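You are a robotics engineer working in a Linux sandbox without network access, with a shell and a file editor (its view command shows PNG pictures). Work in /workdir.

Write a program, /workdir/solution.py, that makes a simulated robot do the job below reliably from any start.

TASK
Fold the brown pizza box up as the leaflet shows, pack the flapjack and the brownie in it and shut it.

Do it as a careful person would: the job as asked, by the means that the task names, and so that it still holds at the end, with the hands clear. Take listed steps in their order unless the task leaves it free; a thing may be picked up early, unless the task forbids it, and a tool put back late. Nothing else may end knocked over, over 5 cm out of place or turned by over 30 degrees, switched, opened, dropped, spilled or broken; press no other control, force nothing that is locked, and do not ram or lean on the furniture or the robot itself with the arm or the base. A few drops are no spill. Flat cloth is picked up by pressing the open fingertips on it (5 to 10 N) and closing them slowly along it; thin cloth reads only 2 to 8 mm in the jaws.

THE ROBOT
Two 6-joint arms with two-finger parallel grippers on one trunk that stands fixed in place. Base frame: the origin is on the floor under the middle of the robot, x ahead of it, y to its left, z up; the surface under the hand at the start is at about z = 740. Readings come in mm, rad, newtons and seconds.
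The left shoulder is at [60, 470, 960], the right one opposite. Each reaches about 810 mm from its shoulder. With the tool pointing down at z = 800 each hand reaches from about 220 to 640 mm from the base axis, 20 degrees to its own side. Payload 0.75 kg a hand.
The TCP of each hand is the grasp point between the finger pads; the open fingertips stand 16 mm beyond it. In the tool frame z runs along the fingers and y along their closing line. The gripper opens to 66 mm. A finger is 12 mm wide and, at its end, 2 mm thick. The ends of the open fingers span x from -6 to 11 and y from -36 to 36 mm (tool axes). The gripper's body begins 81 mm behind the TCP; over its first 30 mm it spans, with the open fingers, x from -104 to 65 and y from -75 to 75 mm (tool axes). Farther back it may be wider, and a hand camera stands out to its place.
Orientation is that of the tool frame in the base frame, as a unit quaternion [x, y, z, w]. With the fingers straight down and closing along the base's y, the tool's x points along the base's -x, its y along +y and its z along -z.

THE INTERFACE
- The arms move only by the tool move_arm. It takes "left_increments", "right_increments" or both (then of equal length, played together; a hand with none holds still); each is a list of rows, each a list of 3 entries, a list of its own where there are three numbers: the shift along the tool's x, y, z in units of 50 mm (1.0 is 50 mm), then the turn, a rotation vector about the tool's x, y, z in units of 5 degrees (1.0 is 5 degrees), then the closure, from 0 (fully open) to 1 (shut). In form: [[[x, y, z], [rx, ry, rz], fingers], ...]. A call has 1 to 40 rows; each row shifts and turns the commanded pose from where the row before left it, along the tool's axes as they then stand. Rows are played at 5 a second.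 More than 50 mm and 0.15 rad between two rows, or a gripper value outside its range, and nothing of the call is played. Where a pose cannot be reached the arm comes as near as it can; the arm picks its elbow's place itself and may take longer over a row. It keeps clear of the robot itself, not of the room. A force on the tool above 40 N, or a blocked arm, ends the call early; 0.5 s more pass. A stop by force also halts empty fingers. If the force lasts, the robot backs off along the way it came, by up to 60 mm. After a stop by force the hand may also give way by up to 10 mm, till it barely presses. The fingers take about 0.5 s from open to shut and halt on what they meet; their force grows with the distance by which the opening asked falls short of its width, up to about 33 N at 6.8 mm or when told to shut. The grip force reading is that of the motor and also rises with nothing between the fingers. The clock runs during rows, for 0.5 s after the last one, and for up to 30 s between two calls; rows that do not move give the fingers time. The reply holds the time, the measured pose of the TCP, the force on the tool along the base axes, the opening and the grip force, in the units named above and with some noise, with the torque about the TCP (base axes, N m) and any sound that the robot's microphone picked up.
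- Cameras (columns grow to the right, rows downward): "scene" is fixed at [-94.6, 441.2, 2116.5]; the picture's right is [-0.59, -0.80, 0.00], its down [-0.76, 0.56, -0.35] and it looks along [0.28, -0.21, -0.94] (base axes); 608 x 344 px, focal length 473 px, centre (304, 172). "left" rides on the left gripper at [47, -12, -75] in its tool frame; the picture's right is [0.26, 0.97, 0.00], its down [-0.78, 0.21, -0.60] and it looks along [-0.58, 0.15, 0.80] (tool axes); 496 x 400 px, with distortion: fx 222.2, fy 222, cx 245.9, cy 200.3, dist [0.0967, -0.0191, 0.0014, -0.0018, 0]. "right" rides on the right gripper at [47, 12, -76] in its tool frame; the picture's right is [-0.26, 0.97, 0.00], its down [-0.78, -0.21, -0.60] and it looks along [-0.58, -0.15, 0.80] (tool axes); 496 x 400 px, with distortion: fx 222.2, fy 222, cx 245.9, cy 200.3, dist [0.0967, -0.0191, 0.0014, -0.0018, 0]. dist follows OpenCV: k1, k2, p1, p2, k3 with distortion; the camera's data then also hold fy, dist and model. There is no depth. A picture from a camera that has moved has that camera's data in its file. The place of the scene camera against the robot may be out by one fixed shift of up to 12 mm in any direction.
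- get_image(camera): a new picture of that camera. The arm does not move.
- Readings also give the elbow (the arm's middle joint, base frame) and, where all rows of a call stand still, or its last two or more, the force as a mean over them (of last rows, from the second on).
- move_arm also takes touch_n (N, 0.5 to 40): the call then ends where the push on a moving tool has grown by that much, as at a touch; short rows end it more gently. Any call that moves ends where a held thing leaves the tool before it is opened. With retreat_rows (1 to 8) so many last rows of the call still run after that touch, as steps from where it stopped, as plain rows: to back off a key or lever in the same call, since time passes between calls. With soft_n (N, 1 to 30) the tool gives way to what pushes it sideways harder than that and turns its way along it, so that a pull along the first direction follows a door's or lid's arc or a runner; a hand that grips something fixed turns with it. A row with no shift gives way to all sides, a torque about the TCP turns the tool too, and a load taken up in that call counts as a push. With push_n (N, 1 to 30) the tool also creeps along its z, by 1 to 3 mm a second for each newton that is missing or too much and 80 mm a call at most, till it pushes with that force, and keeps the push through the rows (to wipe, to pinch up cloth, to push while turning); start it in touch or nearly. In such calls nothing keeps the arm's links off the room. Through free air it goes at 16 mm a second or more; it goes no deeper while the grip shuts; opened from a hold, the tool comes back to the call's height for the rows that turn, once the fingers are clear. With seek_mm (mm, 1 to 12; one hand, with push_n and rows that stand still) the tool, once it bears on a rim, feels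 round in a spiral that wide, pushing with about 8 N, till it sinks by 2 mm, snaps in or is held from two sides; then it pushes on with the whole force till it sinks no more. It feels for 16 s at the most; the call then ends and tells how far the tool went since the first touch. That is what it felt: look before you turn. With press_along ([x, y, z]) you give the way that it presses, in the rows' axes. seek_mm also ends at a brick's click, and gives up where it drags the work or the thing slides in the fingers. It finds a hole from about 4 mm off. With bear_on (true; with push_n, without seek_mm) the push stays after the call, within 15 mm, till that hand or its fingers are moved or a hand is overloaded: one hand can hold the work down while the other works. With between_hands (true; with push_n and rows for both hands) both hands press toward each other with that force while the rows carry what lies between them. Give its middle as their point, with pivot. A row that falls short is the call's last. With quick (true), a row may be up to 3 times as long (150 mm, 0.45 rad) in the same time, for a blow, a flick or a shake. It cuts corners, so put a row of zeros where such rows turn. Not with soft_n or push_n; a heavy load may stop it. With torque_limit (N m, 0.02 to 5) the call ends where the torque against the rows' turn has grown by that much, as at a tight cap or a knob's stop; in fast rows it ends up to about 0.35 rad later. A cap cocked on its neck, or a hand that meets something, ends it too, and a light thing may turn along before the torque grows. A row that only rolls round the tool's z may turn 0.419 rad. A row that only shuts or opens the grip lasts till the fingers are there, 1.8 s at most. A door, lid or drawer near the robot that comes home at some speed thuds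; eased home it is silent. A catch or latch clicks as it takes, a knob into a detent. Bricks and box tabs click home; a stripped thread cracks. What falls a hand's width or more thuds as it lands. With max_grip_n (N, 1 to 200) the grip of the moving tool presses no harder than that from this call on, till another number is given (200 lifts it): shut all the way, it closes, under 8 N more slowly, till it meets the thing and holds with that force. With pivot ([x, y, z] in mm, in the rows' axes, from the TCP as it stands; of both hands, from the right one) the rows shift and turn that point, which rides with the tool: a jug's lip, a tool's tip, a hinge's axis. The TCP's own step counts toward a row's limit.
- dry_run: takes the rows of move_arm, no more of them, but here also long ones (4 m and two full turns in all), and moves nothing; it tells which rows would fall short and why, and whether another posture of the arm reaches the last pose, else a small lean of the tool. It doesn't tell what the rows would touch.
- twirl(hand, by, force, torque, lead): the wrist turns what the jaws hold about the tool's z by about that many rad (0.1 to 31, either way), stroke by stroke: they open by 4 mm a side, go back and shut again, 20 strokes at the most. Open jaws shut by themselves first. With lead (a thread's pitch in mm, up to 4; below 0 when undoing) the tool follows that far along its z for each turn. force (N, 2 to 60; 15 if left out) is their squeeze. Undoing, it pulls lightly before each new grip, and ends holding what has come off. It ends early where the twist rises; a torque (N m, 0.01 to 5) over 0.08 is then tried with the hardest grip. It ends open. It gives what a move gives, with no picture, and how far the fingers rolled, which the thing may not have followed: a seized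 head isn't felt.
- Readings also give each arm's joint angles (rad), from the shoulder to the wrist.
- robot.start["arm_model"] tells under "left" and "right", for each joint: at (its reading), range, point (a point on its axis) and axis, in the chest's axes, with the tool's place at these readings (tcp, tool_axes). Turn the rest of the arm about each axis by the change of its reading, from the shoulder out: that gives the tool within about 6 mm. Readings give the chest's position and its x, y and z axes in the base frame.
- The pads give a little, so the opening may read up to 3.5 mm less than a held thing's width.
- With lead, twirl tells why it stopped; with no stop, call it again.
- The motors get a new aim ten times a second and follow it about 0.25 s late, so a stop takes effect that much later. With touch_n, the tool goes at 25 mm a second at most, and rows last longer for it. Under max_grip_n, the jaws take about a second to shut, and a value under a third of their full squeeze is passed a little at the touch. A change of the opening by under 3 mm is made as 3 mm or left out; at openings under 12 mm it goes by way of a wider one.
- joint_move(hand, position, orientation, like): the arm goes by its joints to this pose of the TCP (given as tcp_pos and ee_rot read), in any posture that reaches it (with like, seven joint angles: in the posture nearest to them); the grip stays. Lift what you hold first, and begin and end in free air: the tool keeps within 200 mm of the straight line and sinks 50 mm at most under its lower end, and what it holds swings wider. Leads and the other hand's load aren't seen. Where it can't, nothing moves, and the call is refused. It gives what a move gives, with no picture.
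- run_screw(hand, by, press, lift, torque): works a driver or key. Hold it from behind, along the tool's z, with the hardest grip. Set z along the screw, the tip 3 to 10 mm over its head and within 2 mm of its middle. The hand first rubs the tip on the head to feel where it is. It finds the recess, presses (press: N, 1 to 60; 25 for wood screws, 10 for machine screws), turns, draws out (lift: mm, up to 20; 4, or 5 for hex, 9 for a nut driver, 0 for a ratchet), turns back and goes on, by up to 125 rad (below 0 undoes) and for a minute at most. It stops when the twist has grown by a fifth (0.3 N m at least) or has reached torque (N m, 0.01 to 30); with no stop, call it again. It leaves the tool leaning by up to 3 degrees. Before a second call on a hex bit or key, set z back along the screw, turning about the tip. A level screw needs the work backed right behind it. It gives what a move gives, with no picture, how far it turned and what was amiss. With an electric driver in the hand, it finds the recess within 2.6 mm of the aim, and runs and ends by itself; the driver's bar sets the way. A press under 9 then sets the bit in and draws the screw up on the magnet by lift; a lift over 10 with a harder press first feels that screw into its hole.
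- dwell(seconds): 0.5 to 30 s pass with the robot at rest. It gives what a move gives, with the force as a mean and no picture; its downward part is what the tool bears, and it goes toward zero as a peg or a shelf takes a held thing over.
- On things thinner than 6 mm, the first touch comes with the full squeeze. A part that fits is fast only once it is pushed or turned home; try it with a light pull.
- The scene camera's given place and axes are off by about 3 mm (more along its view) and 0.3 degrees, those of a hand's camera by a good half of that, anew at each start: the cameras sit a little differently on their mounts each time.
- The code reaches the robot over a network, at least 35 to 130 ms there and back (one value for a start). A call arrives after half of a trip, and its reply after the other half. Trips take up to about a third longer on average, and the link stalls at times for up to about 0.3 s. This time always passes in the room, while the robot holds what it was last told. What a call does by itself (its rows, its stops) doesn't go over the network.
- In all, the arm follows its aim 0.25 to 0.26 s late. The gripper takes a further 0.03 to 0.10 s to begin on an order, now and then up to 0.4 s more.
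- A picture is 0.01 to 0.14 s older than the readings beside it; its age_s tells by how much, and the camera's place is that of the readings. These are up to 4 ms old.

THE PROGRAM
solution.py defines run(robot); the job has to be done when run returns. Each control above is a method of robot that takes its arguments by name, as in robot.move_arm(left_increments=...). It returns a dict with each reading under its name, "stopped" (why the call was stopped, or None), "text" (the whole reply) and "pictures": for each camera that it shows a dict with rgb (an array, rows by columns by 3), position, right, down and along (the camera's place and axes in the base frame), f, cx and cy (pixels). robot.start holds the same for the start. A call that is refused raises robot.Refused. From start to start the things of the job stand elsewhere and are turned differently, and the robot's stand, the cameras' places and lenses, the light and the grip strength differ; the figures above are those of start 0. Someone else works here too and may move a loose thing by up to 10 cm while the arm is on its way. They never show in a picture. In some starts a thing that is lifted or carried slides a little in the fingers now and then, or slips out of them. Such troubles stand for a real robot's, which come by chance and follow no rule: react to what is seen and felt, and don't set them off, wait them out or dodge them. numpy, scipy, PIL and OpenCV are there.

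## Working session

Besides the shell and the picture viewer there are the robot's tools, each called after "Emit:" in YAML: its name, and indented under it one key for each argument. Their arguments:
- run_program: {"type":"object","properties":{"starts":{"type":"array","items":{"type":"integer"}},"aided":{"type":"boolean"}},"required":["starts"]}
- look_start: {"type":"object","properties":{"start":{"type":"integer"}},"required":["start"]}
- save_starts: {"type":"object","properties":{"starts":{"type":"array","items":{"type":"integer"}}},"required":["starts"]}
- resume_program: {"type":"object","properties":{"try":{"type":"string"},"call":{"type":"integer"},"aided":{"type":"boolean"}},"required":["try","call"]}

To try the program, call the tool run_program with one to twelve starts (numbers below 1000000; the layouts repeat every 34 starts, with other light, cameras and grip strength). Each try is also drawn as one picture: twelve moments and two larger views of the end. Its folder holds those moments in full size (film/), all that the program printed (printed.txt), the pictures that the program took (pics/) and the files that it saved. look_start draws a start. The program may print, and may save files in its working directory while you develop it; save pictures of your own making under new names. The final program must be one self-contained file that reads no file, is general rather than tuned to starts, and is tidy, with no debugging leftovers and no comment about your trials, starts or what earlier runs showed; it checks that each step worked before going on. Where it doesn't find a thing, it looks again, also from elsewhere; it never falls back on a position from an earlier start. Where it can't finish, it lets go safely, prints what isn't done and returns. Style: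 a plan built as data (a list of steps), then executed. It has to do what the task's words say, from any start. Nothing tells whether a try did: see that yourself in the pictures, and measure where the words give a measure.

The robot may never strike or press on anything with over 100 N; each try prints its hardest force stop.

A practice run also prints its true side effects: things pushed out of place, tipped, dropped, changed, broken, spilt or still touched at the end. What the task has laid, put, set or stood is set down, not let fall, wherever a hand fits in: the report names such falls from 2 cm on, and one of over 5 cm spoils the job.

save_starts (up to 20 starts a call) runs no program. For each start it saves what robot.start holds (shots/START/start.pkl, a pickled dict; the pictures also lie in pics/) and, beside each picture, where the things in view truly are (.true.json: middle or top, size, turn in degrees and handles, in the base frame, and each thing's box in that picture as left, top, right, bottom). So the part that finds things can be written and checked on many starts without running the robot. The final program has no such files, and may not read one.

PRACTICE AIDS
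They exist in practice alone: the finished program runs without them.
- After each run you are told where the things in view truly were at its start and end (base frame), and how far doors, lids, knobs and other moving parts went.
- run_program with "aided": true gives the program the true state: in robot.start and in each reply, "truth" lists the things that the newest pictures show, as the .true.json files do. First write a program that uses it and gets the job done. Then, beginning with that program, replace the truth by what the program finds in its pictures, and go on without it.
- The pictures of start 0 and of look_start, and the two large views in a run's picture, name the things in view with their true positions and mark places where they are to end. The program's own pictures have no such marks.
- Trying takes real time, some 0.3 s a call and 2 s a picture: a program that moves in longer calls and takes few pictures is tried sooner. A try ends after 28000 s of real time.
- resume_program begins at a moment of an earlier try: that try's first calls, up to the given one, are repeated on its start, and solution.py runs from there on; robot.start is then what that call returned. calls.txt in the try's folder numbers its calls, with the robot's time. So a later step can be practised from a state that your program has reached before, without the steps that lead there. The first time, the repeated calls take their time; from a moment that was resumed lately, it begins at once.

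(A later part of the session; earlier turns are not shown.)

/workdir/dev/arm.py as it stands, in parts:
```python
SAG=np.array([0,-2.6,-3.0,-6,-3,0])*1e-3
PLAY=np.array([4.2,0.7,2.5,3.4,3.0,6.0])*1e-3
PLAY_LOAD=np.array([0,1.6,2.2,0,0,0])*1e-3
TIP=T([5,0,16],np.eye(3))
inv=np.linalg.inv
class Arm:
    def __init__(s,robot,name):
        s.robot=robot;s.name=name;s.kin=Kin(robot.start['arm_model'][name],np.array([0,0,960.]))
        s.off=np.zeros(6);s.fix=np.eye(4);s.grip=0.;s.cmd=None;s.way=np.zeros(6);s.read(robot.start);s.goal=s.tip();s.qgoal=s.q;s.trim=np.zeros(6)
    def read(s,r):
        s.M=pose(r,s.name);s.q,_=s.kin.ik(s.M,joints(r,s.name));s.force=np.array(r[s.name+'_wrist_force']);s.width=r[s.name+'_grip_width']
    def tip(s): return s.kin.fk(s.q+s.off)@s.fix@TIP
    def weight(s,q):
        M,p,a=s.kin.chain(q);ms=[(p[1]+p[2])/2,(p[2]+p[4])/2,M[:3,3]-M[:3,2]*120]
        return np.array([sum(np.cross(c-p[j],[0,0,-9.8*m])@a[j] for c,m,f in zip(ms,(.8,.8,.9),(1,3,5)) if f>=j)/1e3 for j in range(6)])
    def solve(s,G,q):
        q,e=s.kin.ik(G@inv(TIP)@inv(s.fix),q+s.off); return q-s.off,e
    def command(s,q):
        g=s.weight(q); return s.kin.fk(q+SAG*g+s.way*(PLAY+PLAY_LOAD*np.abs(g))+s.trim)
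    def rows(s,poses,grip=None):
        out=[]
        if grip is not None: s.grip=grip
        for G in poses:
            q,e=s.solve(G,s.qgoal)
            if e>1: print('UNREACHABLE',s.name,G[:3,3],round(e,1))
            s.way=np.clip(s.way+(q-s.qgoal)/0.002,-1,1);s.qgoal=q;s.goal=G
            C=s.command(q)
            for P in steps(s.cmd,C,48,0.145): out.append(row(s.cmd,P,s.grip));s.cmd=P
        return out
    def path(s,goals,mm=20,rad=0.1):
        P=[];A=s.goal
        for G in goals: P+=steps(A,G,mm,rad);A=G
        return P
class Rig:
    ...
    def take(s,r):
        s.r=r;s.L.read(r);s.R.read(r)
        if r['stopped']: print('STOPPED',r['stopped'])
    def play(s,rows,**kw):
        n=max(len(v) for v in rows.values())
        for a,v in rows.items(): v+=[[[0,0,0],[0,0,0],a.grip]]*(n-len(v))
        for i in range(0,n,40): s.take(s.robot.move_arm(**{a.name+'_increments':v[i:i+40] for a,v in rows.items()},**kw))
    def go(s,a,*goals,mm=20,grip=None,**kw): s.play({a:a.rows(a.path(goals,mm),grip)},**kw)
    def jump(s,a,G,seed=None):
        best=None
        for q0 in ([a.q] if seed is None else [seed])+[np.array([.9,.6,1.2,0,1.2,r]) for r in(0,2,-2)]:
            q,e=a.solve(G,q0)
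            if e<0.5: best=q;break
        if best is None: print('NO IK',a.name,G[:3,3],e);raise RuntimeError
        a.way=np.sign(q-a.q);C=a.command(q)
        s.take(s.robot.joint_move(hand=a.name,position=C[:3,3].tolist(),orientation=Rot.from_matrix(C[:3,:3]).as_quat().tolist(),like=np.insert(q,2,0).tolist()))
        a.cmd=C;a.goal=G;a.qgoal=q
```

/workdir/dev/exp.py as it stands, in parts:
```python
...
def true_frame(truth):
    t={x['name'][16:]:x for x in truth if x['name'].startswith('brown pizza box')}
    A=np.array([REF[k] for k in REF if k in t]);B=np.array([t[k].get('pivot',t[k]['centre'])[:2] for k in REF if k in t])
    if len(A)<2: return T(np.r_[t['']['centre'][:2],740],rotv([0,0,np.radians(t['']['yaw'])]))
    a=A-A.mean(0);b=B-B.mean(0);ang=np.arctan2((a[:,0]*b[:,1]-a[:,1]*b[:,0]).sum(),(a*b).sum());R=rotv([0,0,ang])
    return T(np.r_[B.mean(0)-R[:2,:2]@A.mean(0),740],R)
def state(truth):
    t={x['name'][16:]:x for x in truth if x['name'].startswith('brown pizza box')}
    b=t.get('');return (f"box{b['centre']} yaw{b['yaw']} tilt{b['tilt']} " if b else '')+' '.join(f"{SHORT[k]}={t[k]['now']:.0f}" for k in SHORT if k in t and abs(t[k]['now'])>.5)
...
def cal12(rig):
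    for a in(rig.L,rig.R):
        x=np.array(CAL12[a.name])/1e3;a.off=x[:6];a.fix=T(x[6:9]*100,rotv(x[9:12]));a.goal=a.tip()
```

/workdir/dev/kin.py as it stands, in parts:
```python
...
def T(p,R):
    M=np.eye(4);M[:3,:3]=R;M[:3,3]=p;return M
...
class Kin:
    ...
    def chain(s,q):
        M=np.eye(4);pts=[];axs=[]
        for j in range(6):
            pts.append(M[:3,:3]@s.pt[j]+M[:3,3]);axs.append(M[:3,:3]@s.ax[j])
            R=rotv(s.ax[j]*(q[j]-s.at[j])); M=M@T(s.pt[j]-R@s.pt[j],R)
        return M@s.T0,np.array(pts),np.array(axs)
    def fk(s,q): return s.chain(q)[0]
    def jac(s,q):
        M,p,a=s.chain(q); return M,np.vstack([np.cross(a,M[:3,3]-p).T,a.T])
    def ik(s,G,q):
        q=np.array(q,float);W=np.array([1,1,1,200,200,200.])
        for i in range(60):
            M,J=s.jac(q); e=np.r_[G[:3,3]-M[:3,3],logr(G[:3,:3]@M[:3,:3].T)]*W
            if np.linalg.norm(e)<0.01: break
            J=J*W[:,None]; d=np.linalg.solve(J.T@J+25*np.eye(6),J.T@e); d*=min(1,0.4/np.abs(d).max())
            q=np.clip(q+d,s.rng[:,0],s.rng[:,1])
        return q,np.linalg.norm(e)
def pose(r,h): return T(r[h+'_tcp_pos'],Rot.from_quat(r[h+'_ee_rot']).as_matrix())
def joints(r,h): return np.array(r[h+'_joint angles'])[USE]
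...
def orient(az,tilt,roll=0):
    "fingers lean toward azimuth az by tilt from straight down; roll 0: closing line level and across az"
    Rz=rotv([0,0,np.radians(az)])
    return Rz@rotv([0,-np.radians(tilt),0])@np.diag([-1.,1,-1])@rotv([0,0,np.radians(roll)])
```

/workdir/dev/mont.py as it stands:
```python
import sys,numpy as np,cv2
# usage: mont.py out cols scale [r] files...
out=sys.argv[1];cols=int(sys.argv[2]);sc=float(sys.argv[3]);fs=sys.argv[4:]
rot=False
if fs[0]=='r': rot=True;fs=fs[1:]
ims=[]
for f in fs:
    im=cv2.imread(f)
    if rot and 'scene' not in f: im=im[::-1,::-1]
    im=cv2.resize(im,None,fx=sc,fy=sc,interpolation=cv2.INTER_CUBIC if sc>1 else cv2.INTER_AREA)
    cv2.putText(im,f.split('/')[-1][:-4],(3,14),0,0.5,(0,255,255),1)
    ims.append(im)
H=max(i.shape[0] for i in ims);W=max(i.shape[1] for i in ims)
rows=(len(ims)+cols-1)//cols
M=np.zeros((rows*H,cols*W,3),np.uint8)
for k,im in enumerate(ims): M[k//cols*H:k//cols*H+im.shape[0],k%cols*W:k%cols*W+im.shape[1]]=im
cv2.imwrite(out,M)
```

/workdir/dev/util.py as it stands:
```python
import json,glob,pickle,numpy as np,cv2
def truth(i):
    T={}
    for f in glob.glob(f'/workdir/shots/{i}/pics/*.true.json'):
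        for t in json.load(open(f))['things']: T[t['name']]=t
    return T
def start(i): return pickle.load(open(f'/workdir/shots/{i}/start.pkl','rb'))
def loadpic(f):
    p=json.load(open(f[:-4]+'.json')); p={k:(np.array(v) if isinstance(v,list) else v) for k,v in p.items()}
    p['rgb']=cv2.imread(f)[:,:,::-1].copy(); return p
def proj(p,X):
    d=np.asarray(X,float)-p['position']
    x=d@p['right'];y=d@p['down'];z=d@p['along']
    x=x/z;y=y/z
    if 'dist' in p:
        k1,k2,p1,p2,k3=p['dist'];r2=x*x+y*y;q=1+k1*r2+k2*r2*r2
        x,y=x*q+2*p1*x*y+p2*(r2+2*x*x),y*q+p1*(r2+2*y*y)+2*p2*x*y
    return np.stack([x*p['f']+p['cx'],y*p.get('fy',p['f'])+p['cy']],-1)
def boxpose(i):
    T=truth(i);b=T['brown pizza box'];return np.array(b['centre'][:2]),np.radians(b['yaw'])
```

```bash
cd /workdir; python3 - <<'E'
s=open('dev/kin.py').read()
s=s.replace("def pose(r,h)",'''    def postures(s,G):
        """Both elbow-up joint solutions (wrist bent either way) for the tool pose G."""
        side=-s.ax[0,2]; w=G[:3,3]-199.8*G[:3,2]-s.pt[1]
        r=np.hypot(w[0],w[1]); d=np.hypot(r,w[2])
        if not 120<d<604: return []
        rise=np.arctan2(w[2],r); up=rise+np.arccos((305.9**2+d*d-300**2)/(2*305.9*d)); fore=rise-np.arccos((300**2+d*d-305.9**2)/(600*d))
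        q1=1.375-up; q=np.array([-side*np.arctan2(w[1],w[0]),q1,np.pi/2-fore-q1,0,0,0])
        M,p,a=s.chain(q); z=a[3]; y=a[4]; F=np.array([np.cross(y,z),y,z]).T
        e=Rot.from_matrix(F.T@G[:3,:3]@M[:3,:3].T@F).as_euler('ZYZ'); out=[]
        for e in (e,np.array([e[0]+np.pi,-e[1],e[2]+np.pi])):
            q[3:]=(e*[1,1,np.sign(a[5]@z)]+np.pi)%(2*np.pi)-np.pi
            if (q>s.rng[:,0]).all() and (q<s.rng[:,1]).all(): out.append(q.copy())
        return out
def pose(r,h)''')
open('dev/kin.py','w').write(s)
s=open('dev/arm.py').read()
s=s[:s.index("        best=None")]+'''        qs=[q-a.off for q in a.kin.postures(G@inv(TIP)@inv(a.fix))]
        if not qs: print('NO IK',a.name,G[:3,3]);raise RuntimeError
        q,e=a.solve(G,min(qs,key=lambda q:abs(q[3])) if seed is None else seed)
'''+s[s.index("        a.way=np.sign(q-a.q)"):]
open('dev/arm.py','w').write(s)
E
cat > /tmp/t2.py <<'E'
import sys;sys.path.insert(0,'dev')
from flatfit import *
st=start(3)
for h in('left','right'):
    K=Kin(st['arm_model'][h],np.array([0,0,960.]))
    for i in range(3):
        q=np.array([.5,.6,1.2,0,1,0])+np.random.uniform(-.5,.5,6)*[1,1,1,4,1,4];print(q,K.postures(K.fk(q)))
E
python3 /tmp/t2.py
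cat > /tmp/e.py <<'E'
import pickle
def run(robot):
    g=Rig(robot);L,R=g.L,g.R;cal12(g);rng=np.random.default_rng(0);log=[]
    def P(x,y,z,az,tilt,roll=0): return T([x,y,740+z],orient(az,tilt,roll))
    g.jump(R,P(330,-400,250,0,0))
    for a,s in((L,1),(R,-1)):
        for x,y,az,tilt,roll in((520,200,-30,20,0),(500,100,-80,35,90),(530,60,-20,20,-90)):
            if s<0: y-=30
            g.jump(a,P(x,s*y,60,s*az,tilt,s*roll));g.go(a,P(x,s*y,10,s*az,tilt,s*roll),grip=1);g.go(a,P(x,s*y,0,s*az,tilt,s*roll))
            for k in range(8):
                d=np.r_[rng.normal(0,4,2),-rng.uniform(8,20)] if k%2==0 else np.array([0,0,-3])
                G=a.tip();G[:3,3]+=d;G[:3,:3]=orient(s*az,tilt,s*roll)
                g.go(a,G,mm=6);g.take(robot.dwell(seconds=0.5))
                log.append(dict(h=a.name,cmd=a.cmd,q=a.q,r={k:v for k,v in g.r.items() if k not in('pictures','truth')},tip=a.tip(),w=a.weight(a.q)))
            g.go(a,P(x,s*y,100,s*az,tilt,s*roll))
        g.jump(a,P(330,s*400,250,0,0))
    pickle.dump((robot.start,log),open('log.pkl','wb'))
E
cat dev/kin.py dev/arm.py dev/exp.py /tmp/e.py > solution.py
```

```text
[ 0.43  0.4   1.6   1.06  0.85 -1.85] [array([ 0.43,  0.4 ,  1.6 ,  1.06,  0.85, -1.85]), array([ 0.43,  0.4 ,  1.6 , -2.08, -0.85,  1.29])]
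[0.37 0.92 1.45 0.44 0.52 0.86] [array([0.37, 0.92, 1.45, 0.44, 0.52, 0.86]), array([ 0.37,  0.92,  1.45, -2.7 , -0.52, -2.28])]
[0.77 0.2  1.1  0.91 0.98 1.84] [array([0.77, 0.2 , 1.1 , 0.91, 0.99, 1.84]), array([ 0.77,  0.2 ,  1.1 , -2.23, -0.99, -1.3 ])]
[0.55 0.33 1.67 0.65 0.93 1.52] [array([0.55, 0.33, 1.67, 0.65, 0.93, 1.52]), array([ 0.55,  0.33,  1.67, -2.49, -0.93, -1.62])]
[ 0.87  0.43  0.87 -1.19  1.03 -2.  ] [array([ 0.87,  0.43,  0.87, -1.19,  1.03, -2.  ]), array([ 0.87,  0.43,  0.87,  1.95, -1.03,  1.14])]
[ 0.78  0.41  0.88  0.46  1.28 -0.15] [array([ 0.79,  0.41,  0.88,  0.46,  1.28, -0.15]), array([ 0.79,  0.41,  0.88, -2.68, -1.28,  2.99])]
```

Emit:
run_program:
  starts: [12]

```text
start 12: the program ran to its end; ended at 146 s after 123 calls; force stops 0; side effects: none; picture: runs/007_start12/film.png
truly, at the start (base frame, mm): brown pizza box middle [330.0, 9.0, 741.0], turned 0.0 degrees; flapjack middle [257.0, -355.0, 748.0], turned -143.0 degrees; brown pizza box inside top [330.0, 11.0, 743.0], turned 0.0 degrees; brownie middle [443.0, -264.0, 748.0], turned -76.0 degrees; brown pizza box back wall middle [329.0, 129.0, 741.0], turned to -0.0 degrees (shut 90.0, open 0.0); brown pizza box right side middle [445.0, 10.0, 741.0], turned to -0.0 degrees (shut 90.0, open 0.0); brown pizza box right back ear middle [444.0, 127.0, 741.0], turned to 0.0 degrees (shut 90.0, open 0.0); brown pizza box left side middle [214.0, 9.0, 741.0], turned to 0.0 degrees (shut 90.0, open 0.0); brown pizza box left back ear middle [214.0, 126.0, 741.0], turned to 0.0 degrees (shut 90.0, open 0.0); brown pizza box front wall middle [330.0, -111.0, 741.0], turned to -0.0 degrees (shut 90.0, open 0.0); brown pizza box lid middle [329.0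, 244.0, 741.0], turned to 0.0 degrees (shut 90.0, open 0.0); brown pizza box right front ear middle [445.0, -108.0, 741.0], turned to -0.0 degrees (shut 90.0, open 0.0); brown pizza box wall top middle [330.0, -143.0, 741.0], turned to -0.0 degrees (shut 90.0, open 0.0); brown pizza box right lid wing middle [433.0, 248.0, 741.0], turned to 0.0 degrees (shut 90.0, open 0.0); brown pizza box left front ear middle [215.0, -109.0, 741.0], turned to -0.0 degrees (shut 90.0, open 0.0); brown pizza box left lid wing middle [224.0, 248.0, 741.0], turned to 0.0 degrees (shut 90.0, open 0.0)
truly, at the end (base frame, mm): brown pizza box middle [330.0, 9.0, 741.0], turned 0.0 degrees; flapjack middle [257.0, -355.0, 748.0], turned -143.0 degrees; brown pizza box inside top [330.0, 11.0, 743.0], turned 0.0 degrees; brownie middle [443.0, -264.0, 748.0], turned -76.0 degrees; brown pizza box lid flap middle [328.0, 355.0, 741.0], turned to 0.0 degrees (shut 90.0, open 0.0); brown pizza box lid middle [329.0, 244.0, 741.0], turned to 0.0 degrees (shut 90.0, open 0.0); brown pizza box right lid wing middle [433.0, 248.0, 741.0], turned to 0.0 degrees (shut 90.0, open 0.0); brown pizza box left lid wing middle [224.0, 248.0, 741.0], turned to 0.0 degrees (shut 90.0, open 0.0); brown pizza box inner wall middle [330.0, -174.0, 741.0], turned to -0.0 degrees (shut 90.0, open 0.0); brown pizza box wall top middle [330.0, -143.0, 741.0], turned to -0.0 degrees (shut 90.0, open 0.0); brown pizza box back wall middle [329.0, 129.0, 741.0], turned to -0.0 degrees (shut 90.0, open 0.0); brown pizza box right back ear middle [444.0, 127.0, 741.0], turned to 0.0 degrees (shut 90.0, open 0.0); brown pizza box front wall middle [330.0, -111.0, 741.0], turned to -0.0 degrees (shut 90.0, open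 0.0); brown pizza box left back ear middle [214.0, 126.0, 741.0], turned to 0.0 degrees (shut 90.0, open 0.0); brown pizza box right front ear middle [445.0, -108.0, 741.0], turned to -0.0 degrees (shut 90.0, open 0.0); brown pizza box left front ear middle [215.0, -109.0, 741.0], turned to -0.0 degrees (shut 90.0, open 0.0)
truly, parts that move: brown pizza box back wall turns from 90 (shut) to 0 (open) degrees: -0 at the start, -0 to -0 on the way, -0 at the end; brown pizza box right side turns from 90 (shut) to 0 (open) degrees: -0 at the start, -0 to -0 on the way, -0 at the end; brown pizza box right back ear turns from 90 (shut) to 0 (open) degrees: 0 at the start, 0 to 0 on the way, 0 at the end; brown pizza box left side turns from 90 (shut) to 0 (open) degrees: 0 at the start, 0 to 0 on the way, 0 at the end; brown pizza box left back ear turns from 90 (shut) to 0 (open) degrees: 0 at the start, 0 to 0 on the way, 0 at the end; brown pizza box front wall turns from 90 (shut) to 0 (open) degrees: -0 at the start, -0 to -0 on the way, -0 at the end; brown pizza box lid turns from 90 (shut) to 0 (open) degrees: 0 at the start, 0 to 0 on the way, 0 at the end; brown pizza box right front ear turns from 90 (shut) to 0 (open) degrees: -0 at the start, -0 to -0 on the way, -0 at the end
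UNREACHABLE left [500.   100.   766.67] 4.9
UNREACHABLE left [500. 100. 750.] 13.3
UNREACHABLE left [500. 100. 740.] 18.3
UNREACHABLE left [497.99  99.57 735.49] 21.4
UNREACHABLE left [495.97  99.14 730.98] 24.6
UNREACHABLE left [493.96  98.71 726.46] 27.9
UNREACHABLE left [497.23  98.6  730.91] 23.5
UNREACHABLE left [500.5   98.49 735.36] 19.2
UNREACHABLE left [503.77  98.38 739.8 ] 15.1
UNREACHABLE left [503.69  94.6  735.54] 14.5
UNREACHABLE left [506.23  95.59 737.85] 12.7
UNREACHABLE left [508.77  96.58 740.16] 10.9
UNREACHABLE left [512.52  99.39 737.55] 12.1
UNREACHABLE left [512.2   96.95 740.13] 9.4
UNREACHABLE left [514.84  95.93 736.61] 8.8
UNREACHABLE left [517.49  94.92 733.08] 8.1
UNREACHABLE left [520.13  93.91 729.55] 7.4
UNREACHABLE left [521.82  92.62 734.62] 3.4
```

```bash
cd /workdir; cat > /tmp/t2.py <<'E'
import sys;sys.path.insert(0,'dev')
from flatfit import *
st,log=pickle.load(open(f'runs/007_start12/log.pkl','rb'))
for h in('left','right'):
    K=Kin(st['arm_model'][h],np.array([0,0,960.]));D=[]
    for i,l in enumerate([l for l in log if l['h']==h]):
        q=l['q'];qc,e=K.ik(l['cmd'],q);F=np.array(l['r'][h+'_wrist_force']);Tq=np.array(l['r'][h+'_wrist_torque'])
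        _,J=K.jac(q);tau=-(J[:3].T@F/1e3+J[3:].T@Tq)
        dq=(qc-q)*1e3-l['w']*[0,-2.6,-3,-6,-3,0]
        if i%2==0 or i%8==1: print(h[0],l['tip'][:3,3].round(1),F,'tau',tau,'dq',dq.round(0))
        if not(h=='left' and 8<=i<16) and i%2==0: D.append(np.r_[dq,tau])
    D=np.array(D)
    for j in range(6):
        c=D[:,j]@D[:,6+j]/(D[:,6+j]@D[:,6+j]);print(j,'mrad/Nm',c.round(2),'res',(D[:,j]-c*D[:,6+j]).std().round(1))
E
python3 /tmp/t2.py
```

```text
l [522.1 200.4 743.3] [-10.8   6.9  16.1] tau [ 0.13  5.87 -0.42  0.01 -1.39 -0.01] dq [ -3.  31. -10.  -3. -16.   1.]
l [524.2 198.9 746.3] [-1.3 -0.1 -1.1] tau [-0.37 -0.77 -0.7  -0.1  -0.24 -0.05] dq [-4. -4. -5. -3. -2.  0.]
l [530.5 196.2 743.1] [-14.6  11.2  23. ] tau [ 1.06  8.7  -0.29  0.13 -1.84 -0.02] dq [  8.  41.  -1.   4. -23.  -1.]
l [537.5 191.9 743.1] [-12.2   6.1  15.8] tau [-0.64  5.96 -0.38 -0.15 -1.41 -0.04] dq [-12.  33.  -9.  -4.  -9.  -2.]
l [539.2 189.2 743.4] [-1.3  2.6  9.5] tau [0.87 4.73 1.91 0.21 0.17 0.03] dq [ 7. 19. 11.  6. -2. -3.]
l [503.8  98.4 742.8] [-4.1  7.1 17.1] tau [ 1.53  8.2   2.58 -0.34 -0.32  0.03] dq [14. 39. 18. -3. -9.  0.]
l [506.6  96.8 750. ] [-2.1  0.7 -0.8] tau [-0.47 -0.86 -0.99  0.11 -0.38  0.01] dq [-6.  4. -5. 16. -2. -1.]
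l [508.8  96.6 743.2] [-6.4  6.3  9.3] tau [ 0.41  3.54 -0.28  0.07 -0.83  0.02] dq [10. 27. -3. 17. -9.  0.]
l [512.2  96.9 743.1] [-6.3  3.   6.7] tau [-1.03  2.4  -0.43 -0.12 -1.07 -0.02] dq [-8. 24. -7.  2. -4.  0.]
l [523.5  91.3 742.7] [-9.7  7.5 15.7] tau [-0.28  6.67  0.67 -0.28 -1.45 -0.01] dq [  1.  33.  -0.   1. -15.   0.]
l [539.2  53.9 741.4] [-12.5   9.4  18.4] tau [-0.8   8.4   1.47  0.   -1.63 -0.04] dq [ -9.  43.  -2.   3. -13.  -8.]
l [544.4  48.3 751.3] [ 0.7 -0.6 -0.1] tau [ 0.03  0.09  0.21  0.01  0.13 -0.01] dq [ 5.  2. 14. -3. -5. -3.]
l [545.   46.6 741.9] [-4.5  6.8  7.5] tau [ 1.31  3.2   0.29  0.36 -1.03  0.01] dq [ 8. 23. -3.  6. -0. -0.]
l [548.9  41.9 742. ] [-2.1  1.8 10.5] tau [-0.03  6.13  2.81  0.26  0.1   0.02] dq [ 8. 24.  3. -1. -3.  6.]
l [553.7  37.6 741.9] [-3.6  2.1  9.1] tau [-0.58  5.04  2.04  0.09 -0.19  0.04] dq [-8. 31. -5.  8. -2. -8.]
0 mrad/Nm 8.81 res 4.3
1 mrad/Nm 5.01 res 4.6
2 mrad/Nm 1.26 res 5.4
3 mrad/Nm 17.84 res 3.5
4 mrad/Nm 8.88 res 4.7
5 mrad/Nm 6.19 res 4.4
r [ 518.9 -168.3  739.2] [-17.4 -11.6  31.2] tau [ 0.   12.44  0.96  0.02 -2.18 -0.02] dq [  4.  49.  15.   5. -34.   1.]
r [ 522.5 -164.8  744.1] [-0.7 -0.4 -0.4] tau [-0.01 -0.34 -0.39 -0.02 -0.14 -0.02] dq [-3. -4. -1.  3.  1. -0.]
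r [ 526.4 -164.   739.5] [-9.3 -4.5 10.2] tau [-0.79  3.51 -0.82 -0.16 -1.31 -0.02] dq [-14.  27.  -6.  -0. -11.  -8.]
r [ 536.6 -155.9  739.4] [-7.9 -6.6 12.8] tau [ 0.62  5.1   0.12  0.13 -1.15  0.  ] dq [  2.  32. -14.   6.   3.  -6.]
r [ 542.3 -149.5  739.5] [-8.9 -8.1 13.9] tau [ 0.96  5.49 -0.03  0.24 -1.4   0.05] dq [ 12.  34.  -3.   1. -14.   6.]
r [510.9 -58.7 737.8] [-8.7 -9.  15.7] tau [ 0.3   6.79  0.81 -0.2  -1.42  0.04] dq [  7.  33.   0.  -9. -14.   5.]
r [513.5 -56.2 744. ] [-1.  -1.4  0.6] tau [ 0.21  0.05 -0.33  0.09 -0.16  0.01] dq [ 3. -3. -2.  5. -5.  2.]
r [513.1 -53.1 744. ] [ 1.8  0.9 -0.2] tau [ 0.28  0.25  0.58 -0.01  0.29  0.05] dq [ 3. -5. 10. -2.  0.  7.]
r [514.1 -50.9 737.6] [-4.5 -5.9 13.1] tau [ 0.7   6.44  1.89 -0.31 -0.57  0.02] dq [11. 26. 15. -2. -7. -9.]
r [518.7 -49.3 737.8] [-7.7 -4.8  8.9] tau [-1.1   3.54 -0.08 -0.24 -1.33 -0.  ] dq [-10.  28.  -7.  -4.  -4.  -0.]
r [527.7 -31.  739.2] [ 3.7  3.3 -0.2] tau [0.05 0.87 1.4  0.16 0.9  0.07] dq [-7. -2. 10.  1.  0.  7.]
r [527.9 -30.4 739.2] [-3.9 -4.5  1.4] tau [ 0.37 -0.29 -1.25  0.01 -1.02 -0.02] dq [  4.  26. -22.   1.  12.  -4.]
r [531.9 -26.2 738.8] [-6.7 -7.1 11.8] tau [ 0.34  5.49  1.18  0.27 -1.19  0.01] dq [  6.  32.   7.  -1. -18.   5.]
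r [539.8 -18.3 739. ] [-6.6 -6.   9. ] tau [-0.14  3.99  0.71  0.1  -1.17  0.01] dq [ -4.  40. -18.  -0.  -0.   1.]
r [542.1 -16.8 738.8] [-4.4 -4.7 12.5] tau [ 0.23  6.91  2.75  0.41 -0.36  0.03] dq [12. 35. 18.  7. -3.  5.]
0 mrad/Nm 12.63 res 4.5
1 mrad/Nm 5.06 res 8.9
2 mrad/Nm 6.36 res 8.3
3 mrad/Nm 12.5 res 3.2
4 mrad/Nm 8.9 res 7.4
5 mrad/Nm 111.16 res 4.1
```

```bash
cd /workdir; python3 - <<'E'
s=open('dev/arm.py').read()
s=s.replace("TIP=T(","GIVE=np.array([7,4,5,11,9.5,30])*1e-3\nTIP=T(")
s=s.replace("s.trim=np.zeros(6)","s.trim=np.zeros(6);s.load=np.zeros(3)")
s=s.replace("        g=s.weight(q); return s.kin.fk(q+SAG*g+s.way*(PLAY+PLAY_LOAD*np.abs(g))+s.trim)",
"""        g=s.weight(q);M,J=s.kin.jac(q);tau=(J[:3].T@s.load+J[3:].T@np.cross(M[:3,:3]@TIP[:3,3],s.load))/1e3
        return s.kin.fk(q+SAG*g+GIVE*tau+s.way*(PLAY+PLAY_LOAD*np.abs(g))+s.trim)""")
s=s.replace("""    def rows(s,poses,grip=None):
        out=[]""","""    def rows(s,poses,grip=None,load=None):
        out=[];l0=s.load;l1=l0 if load is None else np.array(load,float)""")
s=s.replace("        for G in poses:\n","        for k,G in enumerate(poses):\n            s.load=l0+(l1-l0)*(k+1)/len(poses)\n")
s=s.replace("grip=None,**kw): s.play({a:a.rows(a.path(goals,mm),grip)},**kw)","grip=None,load=None,**kw): s.play({a:a.rows(a.path(goals,mm),grip,load)},**kw)")
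s+='''    def press(s,a,G,force):
        s.go(a,T(G[:3,3]+[0,0,8],G[:3,:3]));s.go(a,T(G[:3,3]+[0,0,-3],G[:3,:3]),mm=4);s.go(a,a.goal,a.goal,load=[0,0,-force])
    def snap(s,*cams):
        for c in cams: s.r=s.r|s.robot.get_image(camera=c)
'''
open('dev/arm.py','w').write(s)
E
cat > /tmp/e.py <<'E'
def run(robot):
    g=Rig(robot);L,R=g.L,g.R;cal12(g)
    B=true_frame(robot.start['truth'])
    def P(u,v,z,az,tilt,roll=0,y=0): return B@T([u,v,z],orient(az,tilt,roll))@T([0,-y,0],np.eye(3))
    def show(tag,a,y=0): print(tag,(inv(B)@a.tip()@T([0,y,0],np.eye(3)))[:3,3].round(1),'goal',(inv(B)@a.goal@T([0,y,0],np.eye(3)))[:3,3].round(1),'F',a.force,state(g.r['truth']))
    g.jump(R,P(30,-260,200,60,20))
    g.jump(L,P(0,20,60,-70,30));g.go(L,P(0,20,20,-70,30),grip=1);show('L',L)
    g.press(L,P(0,20,5,-70,30),10);show('L',L)
    g.go(L,P(55,20,3,-70,30),mm=8);show('L',L);g.go(L,L.goal,load=[0,0,-15]);show('L',L)
    g.snap('scene');B=true_frame(g.r['truth'])
    roll=90;y=34*np.sign(-orient(90,25,roll)[2,1])
    g.jump(R,P(0,-230,60,90,25,roll,y));show('R',R,y)
    for z in(10,0,-3): g.go(R,P(0,-225,z,90,25,roll,y),mm=8);show('R',R,y)
    g.snap('right')
    for v in(-218,-214,-210,-206): g.go(R,P(0,v,-3,90,25,roll,y),mm=4);show('R',R,y)
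    g.snap('right','scene')
    for th in range(3,50,5):
        t=np.radians(th);g.go(R,P(0,-91.5-114*np.cos(t),114*np.sin(t)-3,90,25,roll,y),mm=4);show(f'R{th}',R,y)
        if th in(13,28): g.snap('right','scene')
    g.snap('right','scene')
    g.go(R,P(0,-250,90,90,25,roll,y));show('R',R,y)
    for i in range(3): g.take(robot.dwell(seconds=5));show('R',R,y)
    g.snap('right','scene')
E
cat dev/kin.py dev/arm.py dev/exp.py /tmp/e.py > solution.py
```

```text
(no output)
```

Emit:
run_program:
  starts: [12]
  aided: true

```text
start 12: the program ran to its end; ended at 50 s after 42 calls; force stops 0; side effects: bake box is still touched; picture: runs/008_start12/film.png
truly, at the start (base frame, mm): brown pizza box middle [330.0, 9.0, 741.0], turned 0.0 degrees; flapjack middle [257.0, -355.0, 748.0], turned -143.0 degrees; brown pizza box inside top [330.0, 11.0, 743.0], turned 0.0 degrees; brownie middle [443.0, -264.0, 748.0], turned -76.0 degrees; brown pizza box back wall middle [329.0, 129.0, 741.0], turned to -0.0 degrees (shut 90.0, open 0.0); brown pizza box right side middle [445.0, 10.0, 741.0], turned to -0.0 degrees (shut 90.0, open 0.0); brown pizza box right back ear middle [444.0, 127.0, 741.0], turned to 0.0 degrees (shut 90.0, open 0.0); brown pizza box left side middle [214.0, 9.0, 741.0], turned to 0.0 degrees (shut 90.0, open 0.0); brown pizza box left back ear middle [214.0, 126.0, 741.0], turned to 0.0 degrees (shut 90.0, open 0.0); brown pizza box front wall middle [330.0, -111.0, 741.0], turned to -0.0 degrees (shut 90.0, open 0.0); brown pizza box lid middle [329.0, 244.0, 741.0], turned to 0.0 degrees (shut 90.0, open 0.0); brown pizza box right front ear middle [445.0, -108.0, 741.0], turned to -0.0 degrees (shut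 90.0, open 0.0); brown pizza box wall top middle [330.0, -143.0, 741.0], turned to -0.0 degrees (shut 90.0, open 0.0); brown pizza box right lid wing middle [433.0, 248.0, 741.0], turned to 0.0 degrees (shut 90.0, open 0.0); brown pizza box left front ear middle [215.0, -109.0, 741.0], turned to -0.0 degrees (shut 90.0, open 0.0); brown pizza box left lid wing middle [224.0, 248.0, 741.0], turned to 0.0 degrees (shut 90.0, open 0.0)
truly, at the end (base frame, mm): brown pizza box middle [363.0, -5.0, 741.0], turned 1.0 degrees; flapjack middle [257.0, -355.0, 748.0], turned -143.0 degrees; brown pizza box inside top [363.0, -3.0, 743.0], turned 1.0 degrees; brownie middle [443.0, -264.0, 748.0], turned -76.0 degrees; brown pizza box back wall middle [361.0, 115.0, 741.0], turned to 0.0 degrees (shut 90.0, open 0.0); brown pizza box right side middle [478.0, -3.0, 742.0], turned to 0.0 degrees (shut 90.0, open 0.0); brown pizza box left side middle [248.0, -7.0, 742.0], turned to 0.0 degrees (shut 90.0, open 0.0); brown pizza box inner wall middle [366.0, -188.0, 742.0], turned to 0.0 degrees (shut 90.0, open 0.0); brown pizza box wall top middle [366.0, -157.0, 742.0], turned to -0.0 degrees (shut 90.0, open 0.0); brown pizza box front wall middle [365.0, -125.0, 742.0], turned to 0.0 degrees (shut 90.0, open 0.0); brown pizza box right back ear middle [476.0, 115.0, 742.0], turned to 0.0 degrees (shut 90.0, open 0.0); brown pizza box left back ear middle [246.0, 111.0, 742.0], turned to 0.0 degrees (shut 90.0, open 0.0); brown pizza box right front ear middle [480.0, -121.0, 742.0], turned to 0.0 degrees (shut 90.0, open 0.0); brown pizza box left front ear middle [250.0, -124.0, 742.0], turned to 0.0 degrees (shut 90.0, open 0.0); brown pizza box lid middle [359.0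, 230.0, 742.0], turned to -0.0 degrees (shut 90.0, open 0.0); brown pizza box right lid wing middle [464.0, 236.0, 742.0], turned to 0.0 degrees (shut 90.0, open 0.0)
truly, parts that move: brown pizza box back wall turns from 90 (shut) to 0 (open) degrees: -0 at the start, -0 to -0 on the way, 0 at the end; brown pizza box right side turns from 90 (shut) to 0 (open) degrees: -0 at the start, -0 to -0 on the way, 0 at the end; brown pizza box right back ear turns from 90 (shut) to 0 (open) degrees: 0 at the start, 0 to 0 on the way, 0 at the end; brown pizza box left side turns from 90 (shut) to 0 (open) degrees: 0 at the start, 0 to 0 on the way, 0 at the end; brown pizza box left back ear turns from 90 (shut) to 0 (open) degrees: 0 at the start, 0 to 0 on the way, 0 at the end; brown pizza box front wall turns from 90 (shut) to 0 (open) degrees: -0 at the start, -0 to -0 on the way, 0 at the end; brown pizza box lid turns from 90 (shut) to 0 (open) degrees: 0 at the start, 0 to 0 on the way, -0 at the end; brown pizza box right front ear turns from 90 (shut) to 0 (open) degrees: -0 at the start, -0 to -0 on the way, 0 at the end
0 
L [33.5  6.8  5.1] goal [55. 20.  3.] F [-8.2  2.5 22. ] box[361.0, -5.0, 741.0] yaw1.0 tilt0 
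R [   0.9 -230.4   60.8] goal [  -0. -230.   60.] F [-1.3  0.   1.1] box[361.0, -5.0, 741.0] yaw1.0 tilt0 
R [  -2.5 -226.2    7.4] goal [   0. -225.   10.] F [-1.9 -0.1  0.8] box[361.0, -5.0, 741.0] yaw1.0 tilt0 
R [  -2.1 -225.5   -0.3] goal [   0. -225.   -0.] F [-5.5 -5.7  9.2] box[361.0, -5.0, 741.0] yaw1.0 tilt0 
R [  -1.3 -224.9   -0.5] goal [   0. -225.   -3.] F [-7.  -8.  14.4] box[361.0, -5.0, 741.0] yaw1.0 tilt0 
R [   0.9 -223.    -0.2] goal [   0. -218.   -3.] F [-6.5 -9.  12.9] box[361.0, -5.0, 741.0] yaw1.0 tilt0 
R [   2.9 -220.3   -0.5] goal [  -0. -214.   -3.] F [-7.9 -9.6 14.1] box[361.0, -5.0, 741.0] yaw1.0 tilt0 
R [   4.6 -218.2   -0.4] goal [   0. -210.   -3.] F [-5.4 -9.8 11.6] box[361.0, -5.0, 741.0] yaw1.0 tilt0 
R [   6.  -215.2   -0.3] goal [   0. -206.   -3.] F [-4.4 -9.5 13. ] box[362.0, -5.0, 741.0] yaw1.0 tilt0 
R3 [   2.7 -210.9    1.5] goal [   0.  -205.3    3. ] F [-0.4 -3.1 -1.3] box[362.0, -5.0, 741.0] yaw1.0 tilt0 
R8 [   0.4 -204.3   12.7] goal [   0.  -204.4   12.9] F [-0.6 -0.1 -1.7] box[362.0, -5.0, 741.0] yaw1.0 tilt0 
R13 [   0.7 -201.7   21.3] goal [  -0.  -202.6   22.6] F [ 1.1  0.  -1.7] box[362.0, -5.0, 741.0] yaw1.0 tilt0 
R18 [   0.5 -199.1   31.7] goal [   0.  -199.9   32.2] F [ 0.4 -0.4 -1.2] box[362.0, -5.0, 741.0] yaw1.0 tilt0 
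R23 [   1.3 -196.4   40.9] goal [   0.  -196.4   41.5] F [ 0.5 -0.8 -1.9] box[362.0, -5.0, 741.0] yaw1.0 tilt0 
R28 [   1.1 -191.7   49.7] goal [   0.  -192.2   50.5] F [-0.2 -1.2 -2.1] box[362.0, -5.0, 741.0] yaw1.0 tilt0 
R33 [   0.8 -187.4   58.6] goal [   0.  -187.1   59.1] F [-0.4 -0.3 -1.2] box[362.0, -5.0, 741.0] yaw1.0 tilt0 
R38 [   0.5 -181.1   66.7] goal [   0.  -181.3   67.2] F [-0.3  0.  -1.7] box[362.0, -5.0, 741.0] yaw1.0 tilt0 
R43 [   0.3 -175.9   75.3] goal [  -0.  -174.9   74.7] F [ 0.3 -0.2 -0.6] box[362.0, -5.0, 741.0] yaw1.0 tilt0 
R48 [   1.7 -168.    81.6] goal [   0.  -167.8   81.7] F [-0.1 -1.  -1. ] box[362.0, -5.0, 741.0] yaw1.0 tilt0 
R [  -1.5 -249.1   88.3] goal [  -0. -250.   90.] F [ 1.5  2.  -1.3] box[362.0, -5.0, 741.0] yaw1.0 tilt0 
R [  -2.  -249.6   88.3] goal [  -0. -250.   90.] F [ 0.8  1.6 -1.8] box[363.0, -5.0, 741.0] yaw1.0 tilt0 
R [  -2.2 -249.9   88.6] goal [  -0. -250.   90.] F [ 1.1  1.5 -1.9] box[363.0, -5.0, 741.0] yaw1.0 tilt0 
R [  -2.1 -250.2   89.1] goal [  -0. -250.   90.] F [ 0.3  1.3 -0.6] box[363.0, -5.0, 741.0] yaw1.0 tilt0
```

```bash
cd /workdir; head -5 runs/008_start12/printed.txt; python3 dev/mont.py /tmp/a.png 2 1.3 $(ls runs/008_start12/pics/*.png | sed -n '5,8p')
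```

```text
L [ 0.7 21.5 17.5] goal [ 0. 20. 20.] F [-1.3  1.   0.4] box[330.0, 9.0, 741.0] yaw0.0 tilt0 
L [ 2.1 17.8  5.1] goal [ 0. 20.  2.] F [-1.   2.7 15.1] box[331.0, 7.0, 741.0] yaw0.0 tilt0 
L [33.3  6.9  5.4] goal [55. 20.  3.] F [-8.5  3.4 18.3] box[361.0, -5.0, 741.0] yaw1.0 tilt0 
L [33.5  6.8  5.1] goal [55. 20.  3.] F [-8.2  2.5 22. ] box[361.0, -5.0, 741.0] yaw1.0 tilt0 
R [   0.9 -230.4   60.8] goal [  -0. -230.   60.] F [-1.3  0.   1.1] box[361.0, -5.0, 741.0] yaw1.0 tilt0 
```

View /tmp/a.png

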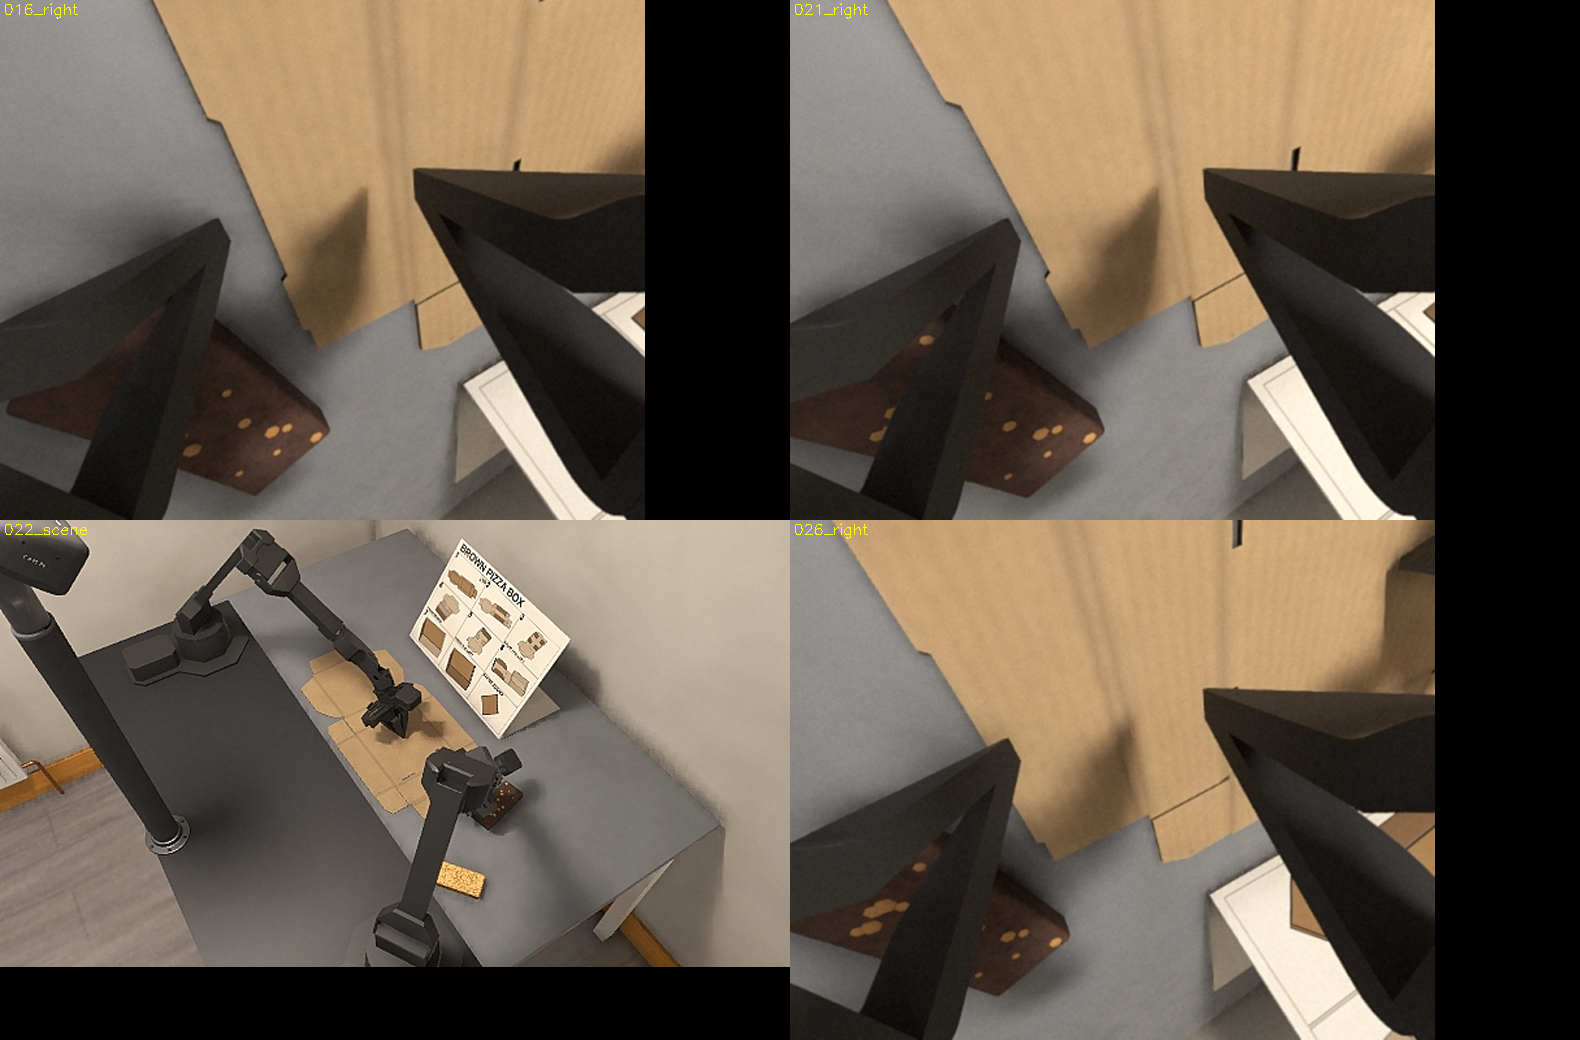

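```bash
cd /workdir; cat > /tmp/e.py <<'E'
def run(robot):
    g=Rig(robot);L,R=g.L,g.R;cal12(g)
    B=true_frame(robot.start['truth'])
    def P(u,v,z,az,tilt,roll=0,y=0): return B@T([u,v,z],orient(az,tilt,roll))@T([0,-y,0],np.eye(3))
    def at(a,y=0): return (inv(B)@a.tip()@T([0,y,0],np.eye(3)))[:3,3]
    def show(tag,a,y=0): print(tag,at(a,y).round(1),'F',a.force,state(g.r['truth']))
    g.jump(R,P(30,-260,200,60,20))
    g.jump(L,P(0,20,60,-70,30));g.go(L,P(0,20,20,-70,30),grip=1)
    g.press(L,P(0,20,5,-70,30),6)
    g.go(L,P(40,40,3,-70,30),mm=8,load=[3,2,-5]);g.go(L,L.tip(),load=[0,0,-15]);show('L',L)
    g.snap('scene');B=true_frame(g.r['truth'])
    roll=90;y=34*np.sign(-orient(90,25,roll)[2,1])
    g.jump(R,P(0,-230,60,90,25,roll,y))
    for z in(10,4,1): g.go(R,P(0,-222,z,90,25,roll,y),mm=8);show('R',R,y)
    for v in(-216,-211): g.go(R,P(0,v,0.5,90,25,roll,y),mm=3);show('R',R,y)
    for f in(3,6): g.go(R,R.goal,load=[0,f,0]);show('R',R,y)
    g.snap('right')
    r0=-91.5-at(R,y)[1]
    for th in [1,2,4,6,9,12,16,20,25,30,35,40,45,50]:
        t=np.radians(th);g.go(R,P(0,-91.5-r0*np.cos(t),r0*np.sin(t)+.5,90,25,roll,y),mm=4,load=[0,6*np.cos(t),-6*np.sin(t)+1]);show(f'R{th}',R,y)
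        if th in(6,20): g.snap('right','scene')
    g.snap('right','scene')
    g.go(R,P(0,-250,90,90,25,roll,y),load=[0,0,0]);show('R',R,y)
    for i in range(3): g.take(robot.dwell(seconds=5));show('R',R,y)
    g.snap('right','scene')
E
cat dev/kin.py dev/arm.py dev/exp.py /tmp/e.py > solution.py
```

```text
(no output)
```

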